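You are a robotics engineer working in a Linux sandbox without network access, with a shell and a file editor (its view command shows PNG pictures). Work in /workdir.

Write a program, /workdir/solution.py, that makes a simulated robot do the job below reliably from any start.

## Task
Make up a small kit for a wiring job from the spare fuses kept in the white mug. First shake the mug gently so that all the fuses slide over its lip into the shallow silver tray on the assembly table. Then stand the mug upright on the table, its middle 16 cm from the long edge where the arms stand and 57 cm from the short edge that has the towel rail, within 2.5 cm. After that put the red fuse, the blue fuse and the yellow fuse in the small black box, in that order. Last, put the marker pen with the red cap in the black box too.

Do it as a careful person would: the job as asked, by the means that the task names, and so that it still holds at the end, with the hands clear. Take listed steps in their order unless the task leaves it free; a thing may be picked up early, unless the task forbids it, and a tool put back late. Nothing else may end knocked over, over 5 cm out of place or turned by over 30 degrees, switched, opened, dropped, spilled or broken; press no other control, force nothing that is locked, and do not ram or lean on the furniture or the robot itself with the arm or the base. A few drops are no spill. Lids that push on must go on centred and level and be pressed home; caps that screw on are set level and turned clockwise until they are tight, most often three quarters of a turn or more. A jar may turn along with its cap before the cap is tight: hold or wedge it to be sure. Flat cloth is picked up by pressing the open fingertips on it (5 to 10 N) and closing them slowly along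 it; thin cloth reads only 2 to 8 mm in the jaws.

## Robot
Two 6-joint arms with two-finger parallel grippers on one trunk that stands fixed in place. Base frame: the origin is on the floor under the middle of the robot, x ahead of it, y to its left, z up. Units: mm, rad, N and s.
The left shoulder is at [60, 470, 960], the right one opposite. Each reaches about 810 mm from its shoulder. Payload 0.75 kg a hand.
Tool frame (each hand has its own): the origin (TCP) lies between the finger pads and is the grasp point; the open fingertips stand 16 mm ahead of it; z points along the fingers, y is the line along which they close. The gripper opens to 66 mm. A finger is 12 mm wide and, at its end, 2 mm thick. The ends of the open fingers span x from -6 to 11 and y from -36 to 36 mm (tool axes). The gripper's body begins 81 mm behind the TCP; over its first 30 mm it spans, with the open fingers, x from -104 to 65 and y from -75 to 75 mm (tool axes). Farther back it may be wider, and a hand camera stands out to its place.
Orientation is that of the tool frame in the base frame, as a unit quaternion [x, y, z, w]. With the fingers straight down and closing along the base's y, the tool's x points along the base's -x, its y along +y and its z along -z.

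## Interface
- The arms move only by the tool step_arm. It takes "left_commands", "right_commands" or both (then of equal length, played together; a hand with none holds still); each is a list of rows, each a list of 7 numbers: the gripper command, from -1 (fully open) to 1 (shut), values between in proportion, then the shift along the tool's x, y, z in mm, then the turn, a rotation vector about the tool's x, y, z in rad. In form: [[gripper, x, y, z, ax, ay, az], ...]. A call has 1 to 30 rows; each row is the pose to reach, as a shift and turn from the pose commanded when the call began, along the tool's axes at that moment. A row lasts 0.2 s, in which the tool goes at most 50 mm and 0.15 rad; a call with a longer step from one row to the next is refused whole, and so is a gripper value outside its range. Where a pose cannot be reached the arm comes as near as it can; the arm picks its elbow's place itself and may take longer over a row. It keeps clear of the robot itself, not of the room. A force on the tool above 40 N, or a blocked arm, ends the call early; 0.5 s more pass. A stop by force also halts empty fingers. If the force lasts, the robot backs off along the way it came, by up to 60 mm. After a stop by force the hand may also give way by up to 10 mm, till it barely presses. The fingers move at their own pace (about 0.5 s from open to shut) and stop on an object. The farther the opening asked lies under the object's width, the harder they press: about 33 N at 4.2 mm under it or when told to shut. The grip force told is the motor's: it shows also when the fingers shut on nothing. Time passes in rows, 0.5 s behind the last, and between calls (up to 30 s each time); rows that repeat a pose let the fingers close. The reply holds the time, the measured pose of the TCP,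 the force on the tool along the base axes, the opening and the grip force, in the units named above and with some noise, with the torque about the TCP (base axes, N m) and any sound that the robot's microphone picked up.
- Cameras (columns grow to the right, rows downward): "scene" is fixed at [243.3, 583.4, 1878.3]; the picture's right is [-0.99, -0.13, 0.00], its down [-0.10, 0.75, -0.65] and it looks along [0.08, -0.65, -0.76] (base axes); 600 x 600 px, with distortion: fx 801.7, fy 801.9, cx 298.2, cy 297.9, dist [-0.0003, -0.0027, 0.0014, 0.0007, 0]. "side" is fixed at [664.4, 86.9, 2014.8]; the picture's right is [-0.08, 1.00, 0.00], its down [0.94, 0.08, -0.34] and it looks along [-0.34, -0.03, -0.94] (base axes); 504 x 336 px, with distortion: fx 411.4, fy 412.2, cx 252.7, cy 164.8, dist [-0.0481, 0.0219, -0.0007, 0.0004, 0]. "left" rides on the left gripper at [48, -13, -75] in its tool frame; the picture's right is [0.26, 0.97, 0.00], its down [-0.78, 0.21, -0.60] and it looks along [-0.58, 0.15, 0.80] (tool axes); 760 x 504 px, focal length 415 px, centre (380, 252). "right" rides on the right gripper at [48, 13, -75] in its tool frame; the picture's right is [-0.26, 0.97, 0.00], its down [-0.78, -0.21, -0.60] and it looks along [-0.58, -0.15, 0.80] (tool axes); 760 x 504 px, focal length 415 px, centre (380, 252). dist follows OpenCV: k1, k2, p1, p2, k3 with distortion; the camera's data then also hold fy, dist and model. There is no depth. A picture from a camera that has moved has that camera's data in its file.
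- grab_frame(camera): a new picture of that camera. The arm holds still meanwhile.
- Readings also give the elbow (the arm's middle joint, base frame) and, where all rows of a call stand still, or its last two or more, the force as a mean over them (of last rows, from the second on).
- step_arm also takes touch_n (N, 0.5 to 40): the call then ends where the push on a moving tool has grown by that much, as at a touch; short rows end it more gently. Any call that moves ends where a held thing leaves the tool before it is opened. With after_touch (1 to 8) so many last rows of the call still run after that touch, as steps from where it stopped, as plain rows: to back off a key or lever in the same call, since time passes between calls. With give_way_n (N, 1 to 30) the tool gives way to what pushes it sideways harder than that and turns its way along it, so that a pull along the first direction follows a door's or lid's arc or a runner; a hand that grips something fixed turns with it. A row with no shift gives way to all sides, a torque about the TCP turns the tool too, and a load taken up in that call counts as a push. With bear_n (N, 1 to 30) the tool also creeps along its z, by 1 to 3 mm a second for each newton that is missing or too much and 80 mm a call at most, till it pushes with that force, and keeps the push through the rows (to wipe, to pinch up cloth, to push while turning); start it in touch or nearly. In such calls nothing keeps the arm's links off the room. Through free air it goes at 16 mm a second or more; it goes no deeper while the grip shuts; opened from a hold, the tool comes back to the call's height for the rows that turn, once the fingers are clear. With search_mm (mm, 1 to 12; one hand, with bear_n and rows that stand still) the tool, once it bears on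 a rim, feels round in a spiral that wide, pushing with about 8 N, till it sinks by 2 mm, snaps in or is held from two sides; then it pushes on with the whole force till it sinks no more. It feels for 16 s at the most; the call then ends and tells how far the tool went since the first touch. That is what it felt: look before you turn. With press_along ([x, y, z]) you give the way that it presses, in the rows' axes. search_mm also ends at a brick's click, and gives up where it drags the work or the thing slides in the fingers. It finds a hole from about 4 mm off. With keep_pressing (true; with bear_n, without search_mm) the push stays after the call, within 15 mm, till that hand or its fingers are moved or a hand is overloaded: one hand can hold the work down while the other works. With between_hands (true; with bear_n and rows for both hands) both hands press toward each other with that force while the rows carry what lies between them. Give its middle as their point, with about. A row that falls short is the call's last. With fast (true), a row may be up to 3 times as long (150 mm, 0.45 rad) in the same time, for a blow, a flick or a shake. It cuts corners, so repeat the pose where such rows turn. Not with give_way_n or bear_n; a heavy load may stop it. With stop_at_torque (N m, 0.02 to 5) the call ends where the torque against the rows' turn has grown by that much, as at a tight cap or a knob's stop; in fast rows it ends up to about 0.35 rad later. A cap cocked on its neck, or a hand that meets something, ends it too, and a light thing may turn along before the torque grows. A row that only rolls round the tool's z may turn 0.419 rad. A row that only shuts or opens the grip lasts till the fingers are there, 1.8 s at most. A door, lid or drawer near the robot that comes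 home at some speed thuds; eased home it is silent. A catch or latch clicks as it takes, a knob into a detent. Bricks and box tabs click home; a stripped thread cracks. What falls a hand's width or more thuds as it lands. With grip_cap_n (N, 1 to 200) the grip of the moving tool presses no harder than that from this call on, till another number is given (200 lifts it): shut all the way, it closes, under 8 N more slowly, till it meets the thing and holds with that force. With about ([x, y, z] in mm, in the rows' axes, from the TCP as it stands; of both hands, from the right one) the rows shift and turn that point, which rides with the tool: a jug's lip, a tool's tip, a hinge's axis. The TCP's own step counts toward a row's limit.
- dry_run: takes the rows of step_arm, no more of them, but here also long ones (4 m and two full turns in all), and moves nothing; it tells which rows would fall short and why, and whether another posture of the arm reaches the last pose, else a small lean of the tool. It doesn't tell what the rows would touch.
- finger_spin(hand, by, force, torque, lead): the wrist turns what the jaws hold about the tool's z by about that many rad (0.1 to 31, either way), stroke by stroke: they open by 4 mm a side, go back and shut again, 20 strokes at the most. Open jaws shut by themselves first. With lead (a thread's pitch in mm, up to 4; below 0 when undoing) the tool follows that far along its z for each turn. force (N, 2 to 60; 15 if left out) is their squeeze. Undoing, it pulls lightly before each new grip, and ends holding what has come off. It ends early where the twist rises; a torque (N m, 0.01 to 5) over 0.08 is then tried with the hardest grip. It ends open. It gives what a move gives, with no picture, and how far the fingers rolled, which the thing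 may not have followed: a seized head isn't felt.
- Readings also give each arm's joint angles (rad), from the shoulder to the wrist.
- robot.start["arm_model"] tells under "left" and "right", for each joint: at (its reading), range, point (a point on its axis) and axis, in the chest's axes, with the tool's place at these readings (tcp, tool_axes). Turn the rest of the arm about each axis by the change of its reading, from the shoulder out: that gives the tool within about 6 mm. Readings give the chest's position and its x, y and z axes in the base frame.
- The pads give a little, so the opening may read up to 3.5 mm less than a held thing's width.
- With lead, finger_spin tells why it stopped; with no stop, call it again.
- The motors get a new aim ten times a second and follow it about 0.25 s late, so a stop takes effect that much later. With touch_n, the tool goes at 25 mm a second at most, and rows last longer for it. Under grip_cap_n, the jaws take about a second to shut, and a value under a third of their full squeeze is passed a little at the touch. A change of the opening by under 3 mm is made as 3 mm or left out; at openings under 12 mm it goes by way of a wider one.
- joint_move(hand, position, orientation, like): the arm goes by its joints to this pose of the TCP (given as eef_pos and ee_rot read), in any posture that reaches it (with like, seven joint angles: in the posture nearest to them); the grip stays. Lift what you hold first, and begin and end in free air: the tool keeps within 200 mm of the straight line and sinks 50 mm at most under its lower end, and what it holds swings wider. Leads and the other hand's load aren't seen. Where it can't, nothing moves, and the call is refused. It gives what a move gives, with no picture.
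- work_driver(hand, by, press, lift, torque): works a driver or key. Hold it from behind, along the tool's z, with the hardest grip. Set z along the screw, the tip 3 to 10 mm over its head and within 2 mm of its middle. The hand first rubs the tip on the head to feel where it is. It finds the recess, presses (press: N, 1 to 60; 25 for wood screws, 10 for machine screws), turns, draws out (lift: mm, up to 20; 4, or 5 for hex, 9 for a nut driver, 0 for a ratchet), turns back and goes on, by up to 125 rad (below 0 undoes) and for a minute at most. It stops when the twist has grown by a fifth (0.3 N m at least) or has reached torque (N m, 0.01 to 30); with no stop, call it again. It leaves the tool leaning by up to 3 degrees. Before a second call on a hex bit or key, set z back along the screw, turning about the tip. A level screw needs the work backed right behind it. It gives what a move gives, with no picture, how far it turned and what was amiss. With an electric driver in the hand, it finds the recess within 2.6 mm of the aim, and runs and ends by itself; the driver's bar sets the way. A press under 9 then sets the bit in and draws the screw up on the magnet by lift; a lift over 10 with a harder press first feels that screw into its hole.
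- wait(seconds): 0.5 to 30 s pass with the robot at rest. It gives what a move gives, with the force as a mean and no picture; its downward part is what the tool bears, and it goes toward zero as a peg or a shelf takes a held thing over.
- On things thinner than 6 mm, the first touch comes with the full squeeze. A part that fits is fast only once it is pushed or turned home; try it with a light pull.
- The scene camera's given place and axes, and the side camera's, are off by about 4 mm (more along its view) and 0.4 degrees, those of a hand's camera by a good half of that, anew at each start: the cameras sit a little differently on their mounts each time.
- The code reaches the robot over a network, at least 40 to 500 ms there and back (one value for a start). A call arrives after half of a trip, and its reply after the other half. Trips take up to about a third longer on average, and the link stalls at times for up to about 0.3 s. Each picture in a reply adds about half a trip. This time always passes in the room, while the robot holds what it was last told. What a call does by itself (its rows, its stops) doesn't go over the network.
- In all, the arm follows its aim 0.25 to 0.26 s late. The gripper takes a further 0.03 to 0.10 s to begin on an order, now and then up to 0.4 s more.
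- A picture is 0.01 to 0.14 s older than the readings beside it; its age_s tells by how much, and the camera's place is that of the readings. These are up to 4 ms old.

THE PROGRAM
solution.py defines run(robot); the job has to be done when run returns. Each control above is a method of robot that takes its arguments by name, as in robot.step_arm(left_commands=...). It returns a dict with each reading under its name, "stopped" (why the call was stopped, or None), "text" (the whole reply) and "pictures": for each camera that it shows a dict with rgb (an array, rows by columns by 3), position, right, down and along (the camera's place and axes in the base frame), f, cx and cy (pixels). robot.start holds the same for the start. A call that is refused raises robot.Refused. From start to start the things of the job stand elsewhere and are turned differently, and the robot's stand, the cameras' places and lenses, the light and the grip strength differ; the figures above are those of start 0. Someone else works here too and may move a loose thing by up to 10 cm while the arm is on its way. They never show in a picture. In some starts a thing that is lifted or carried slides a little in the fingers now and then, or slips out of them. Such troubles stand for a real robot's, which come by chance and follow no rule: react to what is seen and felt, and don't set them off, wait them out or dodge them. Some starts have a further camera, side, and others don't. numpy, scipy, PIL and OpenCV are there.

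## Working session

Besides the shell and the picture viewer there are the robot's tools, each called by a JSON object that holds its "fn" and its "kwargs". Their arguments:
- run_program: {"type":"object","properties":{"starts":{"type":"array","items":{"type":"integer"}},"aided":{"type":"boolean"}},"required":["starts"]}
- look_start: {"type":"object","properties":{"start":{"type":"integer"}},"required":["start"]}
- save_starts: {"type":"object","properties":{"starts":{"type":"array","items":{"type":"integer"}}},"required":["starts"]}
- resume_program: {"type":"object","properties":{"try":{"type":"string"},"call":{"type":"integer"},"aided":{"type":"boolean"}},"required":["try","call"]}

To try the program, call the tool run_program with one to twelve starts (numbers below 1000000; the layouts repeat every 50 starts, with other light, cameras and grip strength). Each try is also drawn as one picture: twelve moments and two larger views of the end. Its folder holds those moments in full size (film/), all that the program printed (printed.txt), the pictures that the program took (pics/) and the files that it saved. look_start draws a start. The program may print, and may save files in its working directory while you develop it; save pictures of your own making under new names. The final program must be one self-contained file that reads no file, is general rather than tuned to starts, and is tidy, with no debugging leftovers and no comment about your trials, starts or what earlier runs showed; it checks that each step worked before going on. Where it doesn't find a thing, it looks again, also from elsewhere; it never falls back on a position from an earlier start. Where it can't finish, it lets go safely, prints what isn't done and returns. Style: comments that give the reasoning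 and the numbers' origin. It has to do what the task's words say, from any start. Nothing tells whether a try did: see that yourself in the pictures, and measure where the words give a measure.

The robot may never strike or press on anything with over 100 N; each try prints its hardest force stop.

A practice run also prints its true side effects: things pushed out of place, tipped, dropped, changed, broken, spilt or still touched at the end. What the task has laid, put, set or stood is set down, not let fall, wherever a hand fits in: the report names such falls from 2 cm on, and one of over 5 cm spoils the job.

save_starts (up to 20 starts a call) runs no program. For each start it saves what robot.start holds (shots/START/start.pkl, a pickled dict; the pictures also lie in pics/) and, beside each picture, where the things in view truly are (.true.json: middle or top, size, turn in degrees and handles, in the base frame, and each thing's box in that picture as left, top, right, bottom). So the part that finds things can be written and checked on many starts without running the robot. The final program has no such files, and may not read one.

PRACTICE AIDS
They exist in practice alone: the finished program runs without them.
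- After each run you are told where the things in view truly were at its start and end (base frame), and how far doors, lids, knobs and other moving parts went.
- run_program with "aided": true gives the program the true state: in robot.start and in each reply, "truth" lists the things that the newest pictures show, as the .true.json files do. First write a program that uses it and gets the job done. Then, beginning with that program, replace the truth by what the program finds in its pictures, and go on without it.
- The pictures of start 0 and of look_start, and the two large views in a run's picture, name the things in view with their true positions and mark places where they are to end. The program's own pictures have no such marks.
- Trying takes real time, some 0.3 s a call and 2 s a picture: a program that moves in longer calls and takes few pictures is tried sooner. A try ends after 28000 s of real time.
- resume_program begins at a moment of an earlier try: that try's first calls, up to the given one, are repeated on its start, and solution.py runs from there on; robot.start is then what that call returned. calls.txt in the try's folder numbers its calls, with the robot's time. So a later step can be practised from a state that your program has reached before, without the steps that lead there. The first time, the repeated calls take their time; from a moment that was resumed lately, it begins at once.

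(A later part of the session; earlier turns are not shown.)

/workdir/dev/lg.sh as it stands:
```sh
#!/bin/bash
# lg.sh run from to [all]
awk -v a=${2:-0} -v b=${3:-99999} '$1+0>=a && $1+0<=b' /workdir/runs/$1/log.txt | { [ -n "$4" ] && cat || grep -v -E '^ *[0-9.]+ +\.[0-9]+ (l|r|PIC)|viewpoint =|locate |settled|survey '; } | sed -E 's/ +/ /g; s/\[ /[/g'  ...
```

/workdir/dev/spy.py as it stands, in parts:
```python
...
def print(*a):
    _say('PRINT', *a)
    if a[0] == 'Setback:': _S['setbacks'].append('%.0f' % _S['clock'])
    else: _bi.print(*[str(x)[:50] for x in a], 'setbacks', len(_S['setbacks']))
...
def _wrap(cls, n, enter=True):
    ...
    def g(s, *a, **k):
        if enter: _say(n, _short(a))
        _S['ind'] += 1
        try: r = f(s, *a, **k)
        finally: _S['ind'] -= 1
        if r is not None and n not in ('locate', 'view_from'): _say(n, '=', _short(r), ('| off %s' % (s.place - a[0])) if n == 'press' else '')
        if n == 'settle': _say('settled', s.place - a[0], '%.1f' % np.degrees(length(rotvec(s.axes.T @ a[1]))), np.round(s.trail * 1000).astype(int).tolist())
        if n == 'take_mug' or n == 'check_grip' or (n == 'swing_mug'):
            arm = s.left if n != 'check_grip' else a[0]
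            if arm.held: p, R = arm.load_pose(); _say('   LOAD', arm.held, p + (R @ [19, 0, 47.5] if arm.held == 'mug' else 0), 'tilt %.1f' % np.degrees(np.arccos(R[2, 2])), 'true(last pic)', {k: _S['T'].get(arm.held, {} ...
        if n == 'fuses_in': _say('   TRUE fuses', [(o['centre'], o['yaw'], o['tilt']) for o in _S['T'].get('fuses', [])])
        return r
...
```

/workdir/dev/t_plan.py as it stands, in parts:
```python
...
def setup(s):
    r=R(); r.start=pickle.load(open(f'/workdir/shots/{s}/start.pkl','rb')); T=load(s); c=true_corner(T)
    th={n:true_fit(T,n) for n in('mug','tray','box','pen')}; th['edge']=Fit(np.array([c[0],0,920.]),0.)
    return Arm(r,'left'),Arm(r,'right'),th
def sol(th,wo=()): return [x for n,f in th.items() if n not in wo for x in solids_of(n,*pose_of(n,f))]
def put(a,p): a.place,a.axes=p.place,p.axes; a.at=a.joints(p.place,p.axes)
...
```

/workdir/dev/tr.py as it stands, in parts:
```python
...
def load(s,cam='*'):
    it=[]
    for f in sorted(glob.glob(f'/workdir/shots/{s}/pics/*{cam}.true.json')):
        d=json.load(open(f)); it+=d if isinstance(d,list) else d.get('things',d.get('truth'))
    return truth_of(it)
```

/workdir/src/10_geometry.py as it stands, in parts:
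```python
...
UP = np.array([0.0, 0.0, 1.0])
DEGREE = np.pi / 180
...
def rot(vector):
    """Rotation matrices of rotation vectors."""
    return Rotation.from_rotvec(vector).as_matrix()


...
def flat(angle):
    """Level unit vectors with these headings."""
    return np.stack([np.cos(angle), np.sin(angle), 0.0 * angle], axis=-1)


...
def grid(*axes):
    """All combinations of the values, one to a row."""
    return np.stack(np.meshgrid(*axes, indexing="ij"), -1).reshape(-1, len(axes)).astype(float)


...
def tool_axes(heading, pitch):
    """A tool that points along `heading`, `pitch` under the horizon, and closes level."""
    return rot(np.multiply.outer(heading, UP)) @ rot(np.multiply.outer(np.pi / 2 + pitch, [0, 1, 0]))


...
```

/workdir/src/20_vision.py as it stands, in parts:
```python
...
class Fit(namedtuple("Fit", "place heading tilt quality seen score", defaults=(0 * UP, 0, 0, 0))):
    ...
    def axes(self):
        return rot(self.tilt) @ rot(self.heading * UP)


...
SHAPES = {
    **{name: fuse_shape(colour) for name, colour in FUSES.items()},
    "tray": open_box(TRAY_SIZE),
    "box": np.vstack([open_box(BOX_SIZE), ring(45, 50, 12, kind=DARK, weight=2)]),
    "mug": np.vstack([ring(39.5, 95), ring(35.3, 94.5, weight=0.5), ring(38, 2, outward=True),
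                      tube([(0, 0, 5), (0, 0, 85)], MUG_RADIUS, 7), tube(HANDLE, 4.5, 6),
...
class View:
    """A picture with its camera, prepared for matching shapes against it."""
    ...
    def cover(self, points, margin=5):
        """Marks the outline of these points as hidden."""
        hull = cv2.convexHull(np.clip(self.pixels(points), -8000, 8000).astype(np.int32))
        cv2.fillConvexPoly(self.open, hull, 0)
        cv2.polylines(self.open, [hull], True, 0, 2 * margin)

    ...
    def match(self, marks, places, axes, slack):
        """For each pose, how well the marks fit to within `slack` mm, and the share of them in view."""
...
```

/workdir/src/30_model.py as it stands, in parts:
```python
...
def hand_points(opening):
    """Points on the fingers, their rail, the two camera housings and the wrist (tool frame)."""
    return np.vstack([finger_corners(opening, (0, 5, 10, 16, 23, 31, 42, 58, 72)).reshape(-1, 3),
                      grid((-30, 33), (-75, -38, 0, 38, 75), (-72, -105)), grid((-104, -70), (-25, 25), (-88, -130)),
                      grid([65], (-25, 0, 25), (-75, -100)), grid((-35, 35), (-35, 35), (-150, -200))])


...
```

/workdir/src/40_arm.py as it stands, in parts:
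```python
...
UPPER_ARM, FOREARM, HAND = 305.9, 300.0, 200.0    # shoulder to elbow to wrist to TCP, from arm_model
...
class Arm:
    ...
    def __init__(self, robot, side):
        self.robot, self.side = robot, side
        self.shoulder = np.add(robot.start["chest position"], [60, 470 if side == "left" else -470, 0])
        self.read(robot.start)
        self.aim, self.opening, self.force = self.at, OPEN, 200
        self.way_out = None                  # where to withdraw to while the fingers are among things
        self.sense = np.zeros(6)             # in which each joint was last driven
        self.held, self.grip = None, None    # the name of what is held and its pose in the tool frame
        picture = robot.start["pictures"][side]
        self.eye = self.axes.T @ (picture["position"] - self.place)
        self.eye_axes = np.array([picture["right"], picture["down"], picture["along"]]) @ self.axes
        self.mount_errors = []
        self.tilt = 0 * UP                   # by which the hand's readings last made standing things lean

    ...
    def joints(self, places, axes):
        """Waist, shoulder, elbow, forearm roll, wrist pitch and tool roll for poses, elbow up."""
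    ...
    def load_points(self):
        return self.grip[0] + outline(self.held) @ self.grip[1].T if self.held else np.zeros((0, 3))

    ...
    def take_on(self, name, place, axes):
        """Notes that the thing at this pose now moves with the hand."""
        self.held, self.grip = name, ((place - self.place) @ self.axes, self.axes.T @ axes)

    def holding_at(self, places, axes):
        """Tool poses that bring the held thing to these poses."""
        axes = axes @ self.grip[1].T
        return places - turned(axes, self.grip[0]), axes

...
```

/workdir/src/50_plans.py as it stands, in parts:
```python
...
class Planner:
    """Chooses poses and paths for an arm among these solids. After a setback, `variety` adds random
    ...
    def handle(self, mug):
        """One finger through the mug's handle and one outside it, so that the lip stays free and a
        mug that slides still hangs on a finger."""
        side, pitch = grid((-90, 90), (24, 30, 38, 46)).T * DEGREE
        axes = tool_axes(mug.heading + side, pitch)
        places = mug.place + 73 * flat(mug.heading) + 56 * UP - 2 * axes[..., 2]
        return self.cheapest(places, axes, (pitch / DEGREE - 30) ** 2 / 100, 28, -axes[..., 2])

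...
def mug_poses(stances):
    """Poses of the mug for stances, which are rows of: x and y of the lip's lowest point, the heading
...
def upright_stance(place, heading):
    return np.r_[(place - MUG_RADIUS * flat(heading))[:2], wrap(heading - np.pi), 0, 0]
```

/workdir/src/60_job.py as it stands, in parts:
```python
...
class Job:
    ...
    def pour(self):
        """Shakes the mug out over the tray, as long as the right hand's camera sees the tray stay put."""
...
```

```bash
cd /workdir && for s in 4 5 7 8 34; do echo == $s; grep -E "LOAD mug|refine mug|search mug|mug_shift =|MOVED mug|RESULT" runs/017_start$s/log.txt | grep -v -E "tilt (8[0-9]|9[0-9]|1[0-9][0-9])\.[0-9] true" | sed -E 's/ +/ /g; s/\[ /[/g; s/true\(last pic\)//' | cut -c1-150; done
```

```text
== 4
 0.0 #1 search mug [425.4 127.8 920. ] h 183 tilt [0. 0.] q 0.73 seen 0.92 ERR [-5.6 -2.2 0.5] yaw 3.4 ttilt 0 1.4s
 13.8 #7 search mug [426.4 127.9 920. ] h 186 tilt [0. 0.] q 0.71 seen 0.92 ERR [-4.6 -2.1 0.5] yaw 6.4 ttilt 0 1.7s
 19.3 #9 search mug [431.3 131.7 920.4] h 177 tilt [1.1 0.9] q 0.76 seen 0.91 ERR [0.3 1.7 0.9] yaw -3.3 ttilt 0 1.0s
 19.3 mug_shift = [9.1 -7.1 0. ] 
 27.1 #10 refine mug [426.7 128.4 923.3] h 177 tilt [-0.3 -0.1] q 0.77 seen 0.46 ERR [-4.3 -1.6 3.8] yaw -2.7 ttilt 0 0.9s
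 30.7 #11 refine mug [426.9 128.2 923.5] h 178 tilt [-0.2 -0.8] q 0.91 seen 0.34 ERR [-4.1 -1.8 4. ] yaw -1.8 ttilt 0 0.8s
 44.6 #12 refine mug [422.1 126.3 971.4] h 178 tilt [1.2 2.2] q 0.74 seen 0.19 ERR [-2.9 0.6 4.9] yaw -1.4 ttilt 7 0.7s
 44.6 LOAD mug [402.6 127.3 1016.8] tilt 2.5  {'centre': [406.0, 126.0, 1014.0], 'tilt': 7, 'yaw': 179.0}
 44.6 LOAD mug [402.6 127.3 1016.8] tilt 2.5  {'centre': [406.0, 126.0, 1014.0], 'tilt': 7, 'yaw': 179.0}
 47.4 LOAD mug [414.8 122.9 1034.6] tilt 1.0  {'centre': [406.0, 126.0, 1014.0], 'tilt': 7, 'yaw': 179.0}
 93.9 LOAD mug [416.1 121.1 1035.1] tilt 0.9  {'centre': [434.0, -31.0, 1029.0], 'tilt': 124, 'yaw': 31.0}
 101.8 LOAD mug [415.8 122.4 1030.9] tilt 0.7  {'centre': [419.0, 120.0, 1032.0], 'tilt': 5, 'yaw': 179.0}
 101.8 #24 refine mug [434.9 120.7 983.1] h 175 tilt [0.3 -1. ] q 0.75 seen 0.19 ERR [-3.1 0.3 2.6] yaw -2.5 ttilt 5 0.9s
 101.8 LOAD mug [416.1 122.2 1031.4] tilt 1.0  {'centre': [419.0, 121.0, 1028.0], 'tilt': 5, 'yaw': 178.0}
 132.1 #25 search mug [430. 112.8 920. ] h 172 tilt [0. 0.] q 0.66 seen 0.92 ERR [-3.9 -3. 0.5] yaw 10.8 ttilt 0 1.5s
 140.1 MOVED mug [416.0, 122.0, 967.0] 161.0 -> [343.0, 151.0, 967.0] 160.0 0
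 140.1 #27 search mug [359.5 148.6 919.1] h 260 tilt [1. 0.1] q 0.81 seen 0.61 ERR [-1.3 4.1 -0.4] yaw 100.0 ttilt 0 0.8s
 143.3 #28 search mug [361. 147.7 920.6] h 157 tilt [0.5 1.6] q 0.73 seen 0.91 ERR [0.1 3.2 1.1] yaw -3.0 ttilt 0 1.0s
 143.3 mug_shift = [1.8 -13.1 0. ] 
 151.6 #29 refine mug [356.6 145.8 922.8] h 156 tilt [-1.8 0.8] q 0.82 seen 0.46 ERR [-4.2 1.3 3.3] yaw -3.7 ttilt 0 0.9s
 155.0 #30 refine mug [356.5 145.3 923.5] h 158 tilt [-1.9 0.3] q 0.84 seen 0.35 ERR [-4.4 0.8 4. ] yaw -2.5 ttilt 0 0.7s
 169.3 #31 refine mug [352. 144.6 974.9] h 156 tilt [3.8 4.3] q 0.72 seen 0.20 ERR [-1.6 -0.3 8.4] yaw -1.9 ttilt 8 0.8s
 169.3 LOAD mug [333.8 153.1 1017.6] tilt 5.7  {'centre': [336.0, 152.0, 1014.0], 'tilt': 8, 'yaw': 158.0}
 169.3 LOAD mug [333.8 153.1 1017.6] tilt 5.7  {'centre': [336.0, 152.0, 1014.0], 'tilt': 8, 'yaw': 158.0}
 172.3 LOAD mug [340.7 139.7 1030.8] tilt 0.5  {'centre': [336.0, 152.0, 1014.0], 'tilt': 8, 'yaw': 158.0}
 172.3 #32 refine mug [357.9 131.7 982.2] h 157 tilt [-1.9 -0.7] q 0.66 seen 0.20 ERR [-3.8 -0.5 2.7] yaw -2.0 ttilt 3 1.0s
 172.3 LOAD mug [340.6 138.8 1031. ] tilt 2.0  {'centre': [344.0, 139.0, 1027.0], 'tilt': 3, 'yaw': 159.0}
 197.4 #33 search mug [350.9 127.8 920. ] h 298 tilt [0. 0.] q 0.66 seen 0.92 ERR [-4.5 -0.8 0.5] yaw 162.9 ttilt 0 1.4s
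 205.0 #35 search mug [354.9 133. 917.6] h 136 tilt [0.5 0. ] q 0.75 seen 0.92 ERR [-0.5 4.4 -1.9] yaw 1.1 ttilt 0 1.2s
 205.0 mug_shift = [82.7 -12.8 0. ] 
 213.9 #36 refine mug [352.4 131.9 923.2] h 143 tilt [-0.3 0.9] q 0.84 seen 0.46 ERR [-3.1 3.4 3.7] yaw 8.1 ttilt 0 0.8s
 217.7 #37 refine mug [352.3 130.8 923.8] h 143 tilt [-0.5 0.3] q 0.72 seen 0.37 ERR [-3.2 2.2 4.3] yaw 7.9 ttilt 0 0.8s
 232.1 #38 refine mug [349.9 129. 973.2] h 141 tilt [2.4 4. ] q 0.67 seen 0.19 ERR [0.4 2.2 5.7] yaw 1.4 ttilt 7 0.8s
 232.1 LOAD mug [334.2 141.4 1016.6] tilt 4.6  {'centre': [335.0, 139.0, 1015.0], 'tilt': 7, 'yaw': 140.0}
 232.1 LOAD mug [334.2 141.4 1016.6] tilt 4.6  {'centre': [335.0, 139.0, 1015.0], 'tilt': 7, 'yaw': 140.0}
 235.8 LOAD mug [417.2 129.7 1036.4] tilt 0.5  {'centre': [335.0, 139.0, 1015.0], 'tilt': 7, 'yaw': 140.0}
 235.8 #39 refine mug [430.9 116.8 988.2] h 141 tilt [0.8 -1.9] q 0.68 seen 0.19 ERR [-2. 0.5 0.7] yaw -0.8 ttilt 7 0.8s
 235.8 LOAD mug [416.5 128.8 1036.5] tilt 2.1  {'centre': [418.0, 128.0, 1035.0], 'tilt': 7, 'yaw': 142.0}
 260.6 #40 search mug [434.9 114.2 920. ] h 294 tilt [0. 0.] q 0.67 seen 0.92 ERR [-4.3 -2.1 0.5] yaw 160.3 ttilt 0 1.6s
 268.4 #42 search mug [441. 119.1 919.6] h 135 tilt [0.3 1.3] q 0.75 seen 0.91 ERR [1.8 2.8 0.1] yaw 1.3 ttilt 0 1.1s
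 268.4 mug_shift = [-1.4 1. 0. ] 
 635.7 #104 search mug [435.4 114. 920. ] h 137 tilt [0. 0.] q 0.67 seen 0.92 ERR [-3.8 -2.4 0.5] yaw 2.6 ttilt 0 1.8s
 641.9 #106 search mug [439.5 118.1 920.2] h 135 tilt [1.3 1. ] q 0.74 seen 0.92 ERR [0.3 1.7 0.7] yaw 0.9 ttilt 0 1.3s
 641.9 mug_shift = [-2. 2. 0.] 
== 5
 4.3 #1 search mug [482.2 133. 920. ] h 179 tilt [0. 0.] q 0.81 seen 0.92 ERR [1.2 3. 0.5] yaw -0.7 ttilt 0 1.1s
 18.0 #7 search mug [482.2 132.9 920. ] h 179 tilt [0. 0.] q 0.80 seen 0.92 ERR [1.2 2.9 0.5] yaw -1.0 ttilt 0 1.1s
 23.3 #9 search mug [476.9 128.5 917.7] h 179 tilt [-0.9 -1.2] q 0.74 seen 0.91 ERR [-4.1 -1.5 -1.8] yaw -1.1 ttilt 0 0.8s
 23.3 mug_shift = [8.2 -0.1 0. ] 
 31.0 #10 refine mug [480.9 130.3 923. ] h 181 tilt [-1. -0.7] q 0.90 seen 0.42 ERR [-0.1 0.3 3.5] yaw 0.8 ttilt 0 0.8s
 34.4 #11 refine mug [480.6 130.8 923.8] h 180 tilt [-0.9 -0.7] q 0.89 seen 0.34 ERR [-0.4 0.8 4.3] yaw -0.1 ttilt 0 0.9s
 49.0 #12 refine mug [478.4 129.2 970.8] h -182 tilt [-0.5 4.4] q 0.70 seen 0.21 ERR [1.4 2.2 8.3] yaw -1.8 ttilt 6 1.0s
 49.0 LOAD mug [458.4 129.7 1014.4] tilt 4.4  {'centre': [458.0, 127.0, 1010.0], 'tilt': 6, 'yaw': 180.0}
 49.0 LOAD mug [458.4 129.7 1014.4] tilt 4.4  {'centre': [458.0, 127.0, 1010.0], 'tilt': 6, 'yaw': 180.0}
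 52.0 LOAD mug [470.2 130.1 1030.9] tilt 0.3  {'centre': [458.0, 127.0, 1010.0], 'tilt': 6, 'yaw': 180.0}
 101.9 LOAD mug [471.2 130.4 1027.5] tilt 0.9  {'centre': [441.0, -83.0, 1033.0], 'tilt': 124, 'yaw': 20.0}
 110.1 LOAD mug [470.8 130.6 1028.8] tilt 0.3  {'centre': [471.0, 128.0, 1023.0], 'tilt': 7, 'yaw': -180.0}
 110.1 #24 refine mug [489.8 126.3 980.9] h 178 tilt [3. 0.4] q 0.77 seen 0.19 ERR [-0.2 -0.7 4.4] yaw -2.1 ttilt 7 0.9s
 110.1 LOAD mug [470.7 127.7 1027.8] tilt 3.0  {'centre': [471.0, 127.0, 1024.0], 'tilt': 7, 'yaw': 180.0}
 139.3 #25 search mug [491. 131. 920.] h 174 tilt [0. 0.] q 0.78 seen 0.91 ERR [1.1 2.3 0.5] yaw -2.2 ttilt 0 1.0s
 146.6 #27 search mug [485.7 127.3 918.5] h 174 tilt [-0.7 -1. ] q 0.73 seen 0.92 ERR [-4.3 -1.4 -1. ] yaw -2.0 ttilt 0 0.7s
 146.6 mug_shift = [-0.7 0.4 0. ] 
 474.1 #80 search mug [491. 130.8 920. ] h 174 tilt [0. 0.] q 0.78 seen 0.91 ERR [1. 2.2 0.5] yaw -1.5 ttilt 0 1.4s
 479.7 #82 search mug [486.5 126.8 918.4] h 174 tilt [-0.5 -1. ] q 0.72 seen 0.92 ERR [-3.4 -1.8 -1.1] yaw -2.1 ttilt 0 1.0s
 479.7 mug_shift = [-0.6 0.9 0. ] 
== 7
 0.0 #1 search mug [472.1 80.2 920. ] h 181 tilt [0. 0.] q 0.71 seen 0.92 ERR [-8.9 0.2 0.5] yaw 1.0 ttilt 0 1.2s
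 14.4 #7 search mug [472.1 80.2 920. ] h 181 tilt [0. 0.] q 0.72 seen 0.92 ERR [-8.9 0.2 0.5] yaw 1.0 ttilt 0 1.7s
 20.4 #9 search mug [479.9 79.9 919.4] h 182 tilt [-0.4 -1.4] q 0.79 seen 0.92 ERR [-1.1 -0.1 -0.1] yaw 2.5 ttilt 0 1.2s
 20.4 mug_shift = [12.9 4.3 0. ] 
 28.6 #10 refine mug [479.2 79.2 918.2] h 181 tilt [0.3 0.5] q 0.88 seen 0.61 ERR [-1.8 -0.8 -1.3] yaw 1.1 ttilt 0 0.6s
 31.8 #11 refine mug [478.3 78.9 919.5] h 181 tilt [0.2 0.5] q 0.89 seen 0.36 ERR [-2.7 -1.1 0. ] yaw 1.2 ttilt 0 0.7s
 45.5 #12 refine mug [473.9 80.8 966. ] h -178 tilt [1.2 6.1] q 0.74 seen 0.22 ERR [-3.1 4.1 6.5] yaw -0.2 ttilt 8 0.9s
 45.5 LOAD mug [453.5 80.5 1008.3] tilt 6.3  {'centre': [458.0, 76.0, 1007.0], 'tilt': 8, 'yaw': -178.0}
 45.5 LOAD mug [453.5 80.5 1008.3] tilt 6.3  {'centre': [458.0, 76.0, 1007.0], 'tilt': 8, 'yaw': -178.0}
 48.5 LOAD mug [471.2 84. 1035.6] tilt 1.2  {'centre': [458.0, 76.0, 1007.0], 'tilt': 8, 'yaw': -178.0}
 96.7 LOAD mug [472.4 81.8 1031. ] tilt 0.7  {'centre': [488.0, -80.0, 1036.0], 'tilt': 124, 'yaw': 22.0}
 107.4 LOAD mug [471.2 84.2 1030. ] tilt 0.3  {'centre': [477.0, 77.0, 1028.0], 'tilt': 10, 'yaw': -179.0}
 107.4 #24 refine mug [489.7 82.9 982.1] h -181 tilt [4.7 -0.2] q 0.78 seen 0.21 ERR [-5.3 3.5 2.6] yaw -1.5 ttilt 11 0.6s
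 107.4 LOAD mug [470.7 83.9 1029.9] tilt 4.8  {'centre': [476.0, 79.0, 1027.0], 'tilt': 11, 'yaw': -179.0}
 138.2 #25 search mug [486.6 74.1 920. ] h 172 tilt [0. 0.] q 0.68 seen 0.92 ERR [-8.2 0.1 0.5] yaw 1.3 ttilt 0 1.3s
 146.2 #27 search mug [495.2 72.9 922.6] h 172 tilt [0.4 -0.3] q 0.73 seen 0.92 ERR [0.4 -1.1 3.1] yaw 1.1 ttilt 0 1.3s
 146.2 mug_shift = [-1.7 10. 0. ] 
 575.5 #106 search mug [486.6 74.2 920. ] h 172 tilt [0. 0.] q 0.67 seen 0.92 ERR [-8.1 0.2 0.5] yaw 1.3 ttilt 0 1.8s
 582.0 #108 search mug [496.8 73.2 922.1] h 170 tilt [-0.3 0.4] q 0.74 seen 0.92 ERR [2. -0.8 2.6] yaw -1.2 ttilt 0 1.1s
 582.0 mug_shift = [-1.8 9.5 0. ] 
== 8
 3.4 #1 search mug [423.2 140.2 920. ] h 178 tilt [0. 0.] q 0.78 seen 0.92 ERR [-7.8 10.2 0.5] yaw -2.4 ttilt 0 1.2s
 20.7 #7 search mug [423.2 140.1 920. ] h 178 tilt [0. 0.] q 0.78 seen 0.92 ERR [-7.8 10.1 0.5] yaw -2.4 ttilt 0 1.3s
 26.5 #9 search mug [433.5 135.2 917.8] h 182 tilt [0.2 2.1] q 0.80 seen 0.91 ERR [2.5 5.2 -1.7] yaw 2.2 ttilt 0 0.9s
 26.5 mug_shift = [6.4 -7.1 0. ] 
 35.2 #10 refine mug [428.3 126.3 923.4] h 187 tilt [-1.3 0.7] q 0.77 seen 0.51 ERR [-2.7 -3.7 3.9] yaw 6.6 ttilt 0 0.7s
 39.4 #11 refine mug [429.3 126.1 923.9] h 187 tilt [-1.3 0.2] q 0.71 seen 0.35 ERR [-1.7 -3.9 4.4] yaw 6.9 ttilt 0 0.8s
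 57.6 #12 refine mug [423.5 126.7 975.3] h -174 tilt [2.4 4.4] q 0.73 seen 0.17 ERR [0.7 -6. 5.8] yaw -2.1 ttilt 10 0.8s
 57.6 LOAD mug [403.8 125.1 1019.2] tilt 5.0  {'centre': [404.0, 130.0, 1017.0], 'tilt': 10, 'yaw': -172.0}
 57.6 LOAD mug [403.8 125.1 1019.2] tilt 5.0  {'centre': [404.0, 130.0, 1017.0], 'tilt': 10, 'yaw': -172.0}
 61.1 LOAD mug [416.1 116.7 1031. ] tilt 0.8  {'centre': [404.0, 130.0, 1017.0], 'tilt': 10, 'yaw': -172.0}
 114.0 LOAD mug [413.1 114.4 1028.8] tilt 1.0  {'centre': [399.0, -25.0, 1029.0], 'tilt': 124, 'yaw': 44.0}
 126.3 LOAD mug [415.6 115.8 1030.6] tilt 0.3  {'centre': [413.0, 120.0, 1025.0], 'tilt': 7, 'yaw': -171.0}
 126.3 #24 refine mug [433.6 119.8 984.3] h -173 tilt [0.2 0.5] q 0.75 seen 0.17 ERR [-1.2 -4.2 4.8] yaw -2.3 ttilt 7 1.0s
 126.3 LOAD mug [414.7 117.6 1031.4] tilt 0.6  {'centre': [416.0, 121.0, 1027.0], 'tilt': 7, 'yaw': -171.0}
 158.0 #25 search mug [428.3 134.1 920. ] h 191 tilt [0. 0.] q 0.80 seen 0.92 ERR [-8.3 10.1 0.5] yaw -1.5 ttilt 0 1.6s
 167.5 #27 search mug [436.4 128.9 916.3] h 194 tilt [0.2 1. ] q 0.81 seen 0.91 ERR [-0.1 5. -3.2] yaw 1.7 ttilt 0 1.1s
 167.5 mug_shift = [4. -2.4 0. ] 
== 34
 2.4 #1 search mug [585.8 184.8 920. ] h 181 tilt [0. 0.] q 0.76 seen 0.90 ERR [4.8 4.8 0.5] yaw 1.3 ttilt 0 1.3s
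 19.2 #7 search mug [586. 184.9 920. ] h 182 tilt [0. 0.] q 0.76 seen 0.90 ERR [5. 4.9 0.5] yaw 1.8 ttilt 0 0.9s
 24.6 #9 search mug [587.7 189.1 918.3] h 184 tilt [0.7 1.9] q 0.76 seen 0.91 ERR [6.7 9.1 -1.2] yaw 3.7 ttilt 0 1.1s
 24.6 mug_shift = [7.8 -9.8 0. ] 
 33.8 #10 refine mug [577.4 175.1 915.3] h 184 tilt [1. 4.8] q 0.84 seen 0.53 ERR [-3.6 -4.9 -4.2] yaw 4.2 ttilt 0 0.9s
 38.1 #11 refine mug [576.9 174.5 917.4] h 185 tilt [0.8 4.4] q 0.87 seen 0.34 ERR [-4.1 -5.5 -2.1] yaw 5.2 ttilt 0 0.7s
 55.5 #12 refine mug [570.2 174.9 965.6] h -175 tilt [0.1 4.5] q 0.72 seen 0.20 ERR [-5.7 -0.1 0.1] yaw -0.6 ttilt 5 0.8s
 55.5 LOAD mug [550.3 173.1 1009.2] tilt 4.5  {'centre': [557.0, 173.0, 1013.0], 'tilt': 5, 'yaw': -174.0}
 55.5 LOAD mug [550.3 173.1 1009.2] tilt 4.5  {'centre': [557.0, 173.0, 1013.0], 'tilt': 5, 'yaw': -174.0}
 59.2 LOAD mug [561.3 163.8 1033.5] tilt 0.4  {'centre': [557.0, 173.0, 1013.0], 'tilt': 5, 'yaw': -174.0}
 113.2 LOAD mug [558.9 163.2 1035.3] tilt 0.4  {'centre': [540.0, 31.0, 1039.0], 'tilt': 125, 'yaw': 36.0}
 124.7 LOAD mug [560.8 163.2 1027.5] tilt 0.1  {'centre': [566.0, 163.0, 1037.0], 'tilt': 7, 'yaw': -176.0}
 124.7 #24 refine mug [580.3 164.1 979.9] h -177 tilt [-1.5 1. ] q 0.74 seen 0.19 ERR [-6.7 -0.2 -3.6] yaw -1.1 ttilt 7 1.0s
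 124.7 LOAD mug [561.1 162.9 1026.4] tilt 1.8  {'centre': [568.0, 163.0, 1031.0], 'tilt': 7, 'yaw': -176.0}
 161.9 #25 search mug [587.5 164.9 920. ] h 155 tilt [0. 0.] q 0.77 seen 0.90 ERR [4.7 4.9 0.5] yaw 2.5 ttilt 0 1.7s
 170.8 #27 search mug [587.7 169.2 916.6] h 152 tilt [1.2 0.7] q 0.74 seen 0.92 ERR [5. 9.1 -2.9] yaw 0.5 ttilt 0 1.0s
 170.8 mug_shift = [5.4 9.5 0. ] 
1052.0 #155 search mug [588.4 167.2 920. ] h 151 tilt [0. 0.] q 0.75 seen 0.90 ERR [4.5 7.8 0.5] yaw -1.6 ttilt 0 1.4s
1060.3 #157 search mug [588. 169.2 916.3] h 148 tilt [0.9 0.6] q 0.76 seen 0.92 ERR [4.1 9.8 -3.2] yaw -5.0 ttilt 0 1.2s
1060.3 mug_shift = [4.3 5.9 0. ] 
```

```bash
cd /workdir && W=170 dev/lg.sh 017_start17 440 490 all | grep -v "grasp =" | head -70; for s in 17 34 8 7; do echo == $s; grep -E "draw_out|MOVED|Setback" runs/017_start$s/log.txt | sed -E 's/ +/ /g; s/\[ /[/g' | cut -c1-130; done
```

```text
 442.1 .168 r 18 [474.1 -18.1 1060.3] F [-1. -2. 3.] w 65.9 0.1 
 442.1 .169 PIC right
 442.1 #75 search tray [559.1 -17.7 915.1] h 170 tilt [-0.3 0.7] q 0.84 seen 0.75 ERR [1.1 -3.7 -4.9] yaw -4.9 ttilt 0 0.7s
 442.1 #76 find_fuse red fuse [609.1 -51.6 923.2] h 198 tilt [8.1 15.2] q 0.91 seen 1.00 ERR [7.8 -9.3 -13.1] yaw -4.1 ttilt 19 1.9s
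 442.1 #77 find_fuse blue fuse [598.5 -36.1 921.7] h 65 tilt [8.6 13.9] q 0.84 seen 1.00 ERR [3.3 -7.7 -4.6] yaw -0.6 ttilt 0 1.8s
 442.1 #78 find_fuse yellow fuse [565.8 -6.8 931.3] h 114 tilt [4.6 -9.8] q 0.96 seen 1.00 ERR [1.4 -4.2 -1.8] yaw -5.9 ttilt 15 1.7s
 442.1 fuses_in = red fuse blue fuse yellow fuse 
 442.1 TRUE fuses [([603.0, -48.0, 935.0], 22.0, 19), ([590.0, -26.0, 928.0], -114.0, 0), ([559.0, -5.0, 932.0], -60.0, 15)]
 442.1 fingertip = Plan(47.2 at [601.9 -54.6 942.8] h 22 p 40 open 0) 
 442.1 fingertip = Plan(296.8 at [601.6 -44.5 941.2] h -44 p 30 open 0) 
 442.1 take right red fuse Plan(41.3 at [607.5 -59.3 933.6] h 2 p 32 open 40)
 442.1 steer right red fuse Plan(41.3 at [607.5 -59.3 933.6] h 2 p 32 open 40) 70 30
 456.3 .170 r 12 [565. -66.5 1004. ] F [15. 19. -1.] w 65.9 0.0 
 458.1 .171 r 4 [565. -66.4 1004.2] F [12. 16. -2.] w 40.0 0.2 
 460.1 .172 r 6 [573.1 -64.7 996.1] F [-14. -14. 0.] w 40.0 0.0 
 460.1 .173 PIC right
 460.1 #79 refine red fuse [620.2 -37.6 930.7] h 184 tilt [8.2 25.4] q 0.98 seen 0.88 ERR [17.4 4.5 -5.3] yaw -18.0 ttilt 19 0.5s
 464.9 .174 r 13 [604.4 -48.1 972.9] F [-19. -24. -0.] w 40.0 0.1 
 464.9 .175 PIC right
 464.9 #80 refine red fuse [605.9 -34.2 939.2] h 184 tilt [20. 23.8] q 0.89 seen 1.00 ERR [1.9 8.2 2. ] yaw -17.8 ttilt 18 0.6s
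 464.9 steer = [602.6 -41.2 949.6] [] 
 469.7 .176 r 13 [599.1 -45.8 970.6] F [22. 24. 4.] w 39.6 0.1 
 472.1 .177 r 8 [596.4 -40.7 967.5] F [-18. -21. 4.] w 40.0 0.1 
 473.9 .178 r 5 [597.3 -39.8 966.3] F [-16. -15. 8.] w 40.0 0.2 
 475.2 .179 r 2 [597.7 -38.9 966.1] F [-19. -19. 8.] w 40.0 0.1 
 476.4 .180 r 2 [598.3 -38.7 965.7] F [-18. -17. 10.] w 40.0 0.0 
 476.4 press = 17.9 | off [-5.2 2.4 17.8]
 476.4 PRINT Setback: a finger landed beside the red fuse on something else
 476.4 recover 
 478.0 .181 l 4 [298.4 474.5 1156. ] F [1. 1. 0.] w 65.9 0.1 
 479.6 .182 r 4 [598.6 -38.7 965.7] F [-13. -12. 10.] w 39.6 0.0 
 483.0 .183 r 13 [573.5 -69.6 967.2] F [15. 19. -2.] w 40.0 0.0 
 483.0 box_up red fuse
 483.0 fuses_in box
 483.0 locate right box
 483.0 viewpoint = Plan(2.3 at [415.8 -233.4 1081.3] h 48 p 84 open 66) 
 487.1 .184 r 16 [415.9 -231.2 1084. ] F [-16. -10. -10.] w 40.0 0.0 
 488.9 .185 r 4 [416.1 -232. 1084. ] F [-15. -9. -8.] w 65.9 0.0 
 488.9 MOVED tray [558.0, -14.0, 935.0] 175.0 -> [544.0, -40.0, 935.0] 171.0 0
 488.9 .186 PIC right
 488.9 #81 search box [452.7 -211.8 915. ] h 144 tilt [-1.9 -0.8] q 0.89 seen 0.83 ERR [1.7 -4.8 -4.5] yaw -5.1 ttilt 0 0.6s
 488.9 find_fuse red fuse None
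 488.9 find_fuse blue fuse None
 488.9 find_fuse yellow fuse None
 488.9 fuses_in = 
 488.9 TRUE fuses [([589.0, -78.0, 934.0], 17.0, 17), ([576.0, -55.0, 928.0], -118.0, 0), ([546.0, -31.0, 928.0], -63.0, 0)]
 488.9 fetch_fuse red fuse
 488.9 fuses_in tray
 488.9 locate right tray
 488.9 viewpoint = Plan(6.7 at [452.4 -56.6 1043.6] h 14 p 66 open 66) 
== 17
 165.7 MOVED mug [525.0, 115.0, 967.0] 155.0 -> [584.0, 136.0, 967.0] 153.0 0
 211.6 PRINT Setback: a finger landed beside the red fuse on something else
 250.1 PRINT Setback: the blue fuse isn't where it was
 267.3 draw_out right red fuse Plan(8.1 at [598.8 -51.2 950.4] h 23 p 40 open 0) [-24.2 17.7 0. ]
 286.8 PRINT Setback: the red fuse isn't where it was
 304.1 draw_out right red fuse Plan(29.2 at [607.8 -52.5 940.7] h 37 p 40 open 0) [-26.1 14.8 0. ]
 321.5 PRINT Setback: the red fuse isn't where it was
 336.7 draw_out right red fuse Plan(7.1 at [599.1 -53.8 954.3] h 23 p 40 open 0) [-24.2 17.7 0. ]
 359.2 PRINT Setback: the red fuse isn't where it was
 375.9 draw_out right red fuse Plan(9.5 at [600.7 -49.8 947.9] h 23 p 40 open 0) [-24.7 17. 0. ]
 393.6 PRINT Setback: the red fuse isn't where it was
 409.1 draw_out right red fuse Plan(28.4 at [608.2 -53.3 942.1] h 37 p 40 open 0) [-25.6 15.6 0. ]
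 425.7 PRINT Setback: the red fuse isn't where it was
 476.4 PRINT Setback: a finger landed beside the red fuse on something else
 488.9 MOVED tray [558.0, -14.0, 935.0] 175.0 -> [544.0, -40.0, 935.0] 171.0 0
 492.7 draw_out right red fuse Plan(6.6 at [596.3 -82.9 942.3] h 21 p 50 open 0) [-25.1 16.5 0. ]
 507.9 PRINT Setback: the red fuse isn't where it was
 559.1 PRINT Setback: a finger landed beside the red fuse on something else
 570.2 MOVED tray [544.0, -40.0, 935.0] 171.0 -> [529.0, -69.0, 935.0] 168.0 0
 603.7 PRINT Setback: a finger landed beside the red fuse on something else
 619.2 draw_out right red fuse Plan(43.1 at [440.5 -69.4 936.6] h -269 p 70 open 0) [30. -0.7 -0. ]
 665.9 MOVED tray [529.0, -69.0, 935.0] 168.0 -> [552.0, -70.0, 935.0] 169.0 0
 665.9 MOVED pen [412.0, -21.0, 929.0] -71.0 -> [451.0, -9.0, 928.0] -81.0 36
 712.3 PRINT Setback: the fingers missed the red fuse
 727.4 MOVED pen [451.0, -9.0, 928.0] -81.0 -> [454.0, -13.0, 928.0] -84.0 36
 758.2 PRINT Setback: a finger landed beside the red fuse on something else
== 34
 314.5 PRINT Setback: a finger landed beside the blue fuse on something else
 363.6 PRINT Setback: a finger landed beside the blue fuse on something else
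 410.2 PRINT Setback: a finger landed beside the blue fuse on something else
 536.4 PRINT Setback: the yellow fuse isn't where it was
 578.6 PRINT Setback: a finger landed beside the yellow fuse on something else
 620.8 PRINT Setback: a finger landed beside the yellow fuse on something else
 632.6 MOVED tray [565.0, 20.0, 935.0] -78.0 -> [552.0, 12.0, 935.0] -82.0 0
 652.0 PRINT Setback: the yellow fuse isn't where it was
 701.6 PRINT Setback: a finger landed beside the yellow fuse on something else
 714.0 MOVED tray [552.0, 12.0, 935.0] -82.0 -> [554.0, 3.0, 935.0] -80.0 0
 735.0 PRINT Setback: the yellow fuse isn't where it was
 779.4 PRINT Setback: a finger landed beside the yellow fuse on something else
 807.6 draw_out left yellow fuse Plan(38.2 at [529.8 83.2 943.5] h -24 p 50 open 0) [6.1 -29.4 -0. ]
1036.5 MOVED box [581.0, -203.0, 947.0] -83.0 -> [586.0, -198.0, 947.0] -85.0 0
== 8
 231.5 MOVED tray [452.0, -1.0, 935.0] -17.0 -> [449.0, -7.0, 935.0] -21.0 0
 274.9 draw_out right blue fuse Plan(4.6 at [404.8 36.3 947.9] h 71 p 60 open 0) [20.9 -21.5 -0. ]
 289.2 PRINT Setback: the blue fuse isn't where it was
 342.6 PRINT Setback: the fingers missed the blue fuse
 357.8 MOVED tray [449.0, -7.0, 935.0] -21.0 -> [450.0, 0.0, 935.0] -22.0 0
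 364.0 draw_out right blue fuse Plan(2.6 at [406.5 48.7 946.9] h 71 p 50 open 0) [19.3 -23. -0. ]
 382.5 PRINT Setback: the blue fuse isn't where it was
 403.5 draw_out right blue fuse Plan(1.5 at [405.5 45.8 945. ] h 71 p 50 open 0) [19.3 -23. -0. ]
 419.2 PRINT Setback: the blue fuse isn't where it was
 437.2 draw_out right blue fuse Plan(3.7 at [407.7 46.7 944.3] h 71 p 50 open 0) [19.6 -22.7 -0. ]
 512.9 PRINT Setback: a finger landed beside the blue fuse on something else
 550.8 PRINT Setback: the blue fuse isn't where it was
 710.9 draw_out right blue fuse Plan(2.1 at [407.8 55.4 950.8] h 87 p 50 open 0) [19.7 -22.7 -0. ]
 723.2 PRINT Setback: the blue fuse isn't where it was
 743.2 draw_out right blue fuse Plan(1.5 at [408.1 57.3 945.2] h 72 p 50 open 0) [18.6 -23.5 -0. ]
 757.1 PRINT Setback: the blue fuse isn't where it was
 776.0 draw_out right blue fuse Plan(2.2 at [407.1 55.5 946.5] h 87 p 50 open 0) [18.7 -23.4 -0. ]
 791.1 PRINT Setback: the blue fuse isn't where it was
== 7
 304.0 draw_out right yellow fuse Plan(1.5 at [545.6 -46.8 939. ] h 41 p 50 open 0) [-26.5 -14. -0. ]
 313.0 PRINT Setback: the yellow fuse isn't where it was
 353.7 PRINT Setback: a finger landed beside the yellow fuse on something else
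 364.2 MOVED tray [494.0, -66.0, 935.0] 66.0 -> [487.0, -71.0, 935.0] 64.0 0
 371.0 draw_out right yellow fuse Plan(1.7 at [532.4 -50.3 936.8] h 26 p 50 open 0) [-26.2 -14.6 -0. ]
 383.3 PRINT Setback: the yellow fuse isn't where it was
 401.7 draw_out right yellow fuse Plan(1.7 at [533.2 -51.8 938. ] h 41 p 50 open 0) [-26.5 -14.1 -0. ]
 411.7 PRINT Setback: the yellow fuse isn't where it was
```

```bash
cd /workdir/dev && cat > t_vis.py <<'E'
from t_plan import *
for s in eval(sys.argv[1]):
    L,Rr,th=setup(s); st0=pickle.load(open(f'/workdir/shots/{s}/start.pkl','rb')); o='%2d'%s
    V=View(st0['pictures']['scene']); op=V.open.copy(); t=th['tray']
    for a in (L,Rr):
        p=Planner(a,sol(th,['mug'])).handle(th['mug']); put(a,p); a.width=10
        m=th['mug']; D=rot(np.cross(UP,-flat(m.heading))*8*DEGREE); a.take_on('mug',p.place+D@(m.place-p.place),D@m.axes)
        st,c=Planner(a,sol(th,['mug'])).pour(upright_stance(m.place,m.heading),t); P,A=a.holding_at(*mug_poses(st)); J=a.joints(P,A)
        o+=' | %s %4.0f e%.2f'%(a.side[0],p.cost+c,J[:,2].min())
        if p.cost+c>60: o+=' '*15; continue
        for pl,ax,j in list(zip(P,A,J))[:5]:
            V.open=op.copy(); wrist=pl-HAND*ax[:,2]; elbow=a.shoulder+UPPER_ARM*tool_axes(j[0],j[1]-np.pi/2)[:,2]; cube=grid((-1,1),(-1,1),(-1,1))*28
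            hp_=hand_points(10)
            for pts in (pl+a.load_points()@ax.T, pl+hp_[hp_[:,2]>-60]@ax.T, pl+hp_[hp_[:,2]<-50]@ax.T, np.vstack([wrist+cube,elbow+cube]), np.vstack([a.shoulder+cube,elbow+cube])): V.cover(pts,8)
            o+=' %2.0f'%(100*V.match(SHAPES['tray'],t.place[None],t.axes[None],1.5)[1][0])
    print(o,flush=True)
E
export OMP_NUM_THREADS=1 OPENBLAS_NUM_THREADS=1; python t_vis.py "range(0,25)" > /tmp/a1 & python t_vis.py "range(25,50)" > /tmp/a2; wait; cat /tmp/a1 /tmp/a2
```

```text
 0 | l    6 e0.67 25  1  0  1  0 | r    4 e1.06 25 17 39 25 50
 1 | l    7 e0.79 58 38 51 37 51 | r    3 e1.65 49 27 20 27 16
 2 | l    1 e1.25 59 33 45 24 36 | r    1 e1.11 60 33 44 25 35
 3 | l    4 e1.02 54 32 38 29 28 | r    4 e1.61 65 40 61 39 55
 4 | l    5 e1.16 51 63 40 59 36 | r    3 e1.44 51 44 40 37 41
 5 | l    3 e0.74 37  2 18  0 17 | r    2 e1.41 44 49 40 49 40
 6 | l    3 e0.94 60 47 38 38 21 | r    2 e1.46 66 53 64 44 59
 7 | l    2 e0.76 61 48 53 41 50 | r    3 e1.24 50 48 27 44 25
 8 | l    6 e1.30 17 35 11 30 20 | r    5 e1.36 48 55 42 53 48
 9 | l    6 e1.29 37 46 25 47 25 | r    4 e1.66 45 32 44 29 44
10 | l    4 e1.32 63 41 56 35 54 | r    4 e1.36 59 57 41 54 34
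11 | l    2 e1.37 56 48 41 31 38 | r  805 e0.96               
12 | l    2 e1.44 53 27 30 13 30 | r    3 e1.29 55 65 39 63 39
13 | l    3 e1.13 53 45 38 19 35 | r    4 e1.36 64 64 50 62 43
14 | l    7 e1.67 60 40 52 30 50 | r    7 e1.43 66 56 46 54 42
15 | l    4 e1.37 35 44 24 39 27 | r    4 e1.35 51 62 45 57 46
16 | l    3 e1.42 45 25  8 25  9 | r    3 e1.37 65 41 61 40 58
17 | l    4 e0.87 39  0 28  3 25 | r  158 e0.96               
18 | l    4 e0.80 56 38 47 29 47 | r    1 e1.36 54 52 38 50 33
19 | l    2 e0.80 39 25 42 26 42 | r    2 e1.16 19 40 19 42 26
20 | l    8 e1.46 50 50 36 49 30 | r    8 e1.57 66 45 57 41 56
21 | l    3 e0.89 45 55 39 53 38 | r    2 e1.49 43 14 17  3 16
22 | l    3 e1.07 43 41 25 21 25 | r    4 e1.38 40 57 35 54 37
23 | l    2 e1.19 68 58 58 52 46 | r    5 e1.26 69 37 51 33 50
24 | l    6 e1.05 50 35 17 25 14 | r    5 e1.68 54 45 51 44 51
25 | l    5 e0.97 57 33 47 32 44 | r    5 e1.48 65 40 56 38 53
26 | l    3 e1.51 46 42 35 33 37 | r    5 e1.30 45 63 38 60 38
27 | l    3 e1.44 44 40 36 32 37 | r  816 e1.01               
28 | l    4 e1.02 14 32 13 33 17 | r    3 e1.23 45 34 44 34 49
29 | l    2 e0.86 51 43 39 33 37 | r    3 e1.40 49 52 33 50 33
30 | l    5 e1.19 41 30 41 37 41 | r    6 e1.33 44 35 44 37 42
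31 | l    3 e0.96 43 52 34 50 32 | r    3 e1.31 45 57 40 54 38
32 | l    3 e0.73 38 45 24 38 24 | r    2 e1.50 40 51 36 52 38
33 | l    6 e1.12 56 32 48 31 46 | r    4 e1.59 60 39 53 36 50
34 | l    3 e0.86 36 42 23 43 23 | r  984 e0.83               
35 | l    4 e1.34 43 45 28 40 22 | r  732 e1.41               
36 | l    5 e1.55 42 16 26 13 29 | r    5 e1.57 49 56 42 55 41
37 | l    4 e1.14 50 60 43 57 40 | r    5 e1.39 42 46 28 42 28
38 | l    6 e1.03 51 34 28 28 17 | r  300 e1.19               
39 | l    3 e0.75 59 43 28 29 14 | r    2 e1.45 67 50 61 43 59
40 | l    5 e1.53 65 50 55 39 50 | r  819 e1.09               
41 | l    3 e1.00 40 37 23 38 24 | r    4 e1.20 47 30 46 29 45
42 | l    3 e0.91 64 40 55 38 51 | r    3 e1.39 59 35 50 32 47
43 | l    4 e0.81 42 25 44 25 44 | r    3 e1.21 35 37 23 39 25
44 | l    3 e1.36 58 39 46 30 45 | r    3 e1.42 54 54 36 51 29
45 | l    6 e1.62 34 38 30 39 30 | r   13 e1.51 51 29 47 28 47
46 | l    6 e1.21 47 39 26 37 23 | r    4 e1.46 64 46 59 43 58
47 | l    1 e1.13 21 35 18 27 27 | r    1 e1.38 34 49 40 48 41
48 | l    3 e1.27 36 44 28 44 33 | r    2 e1.41 58 65 56 54 48
49 | l    5 e1.14 31 44 27 44 32 | r    3 e1.58 38 47 31 41 30
```

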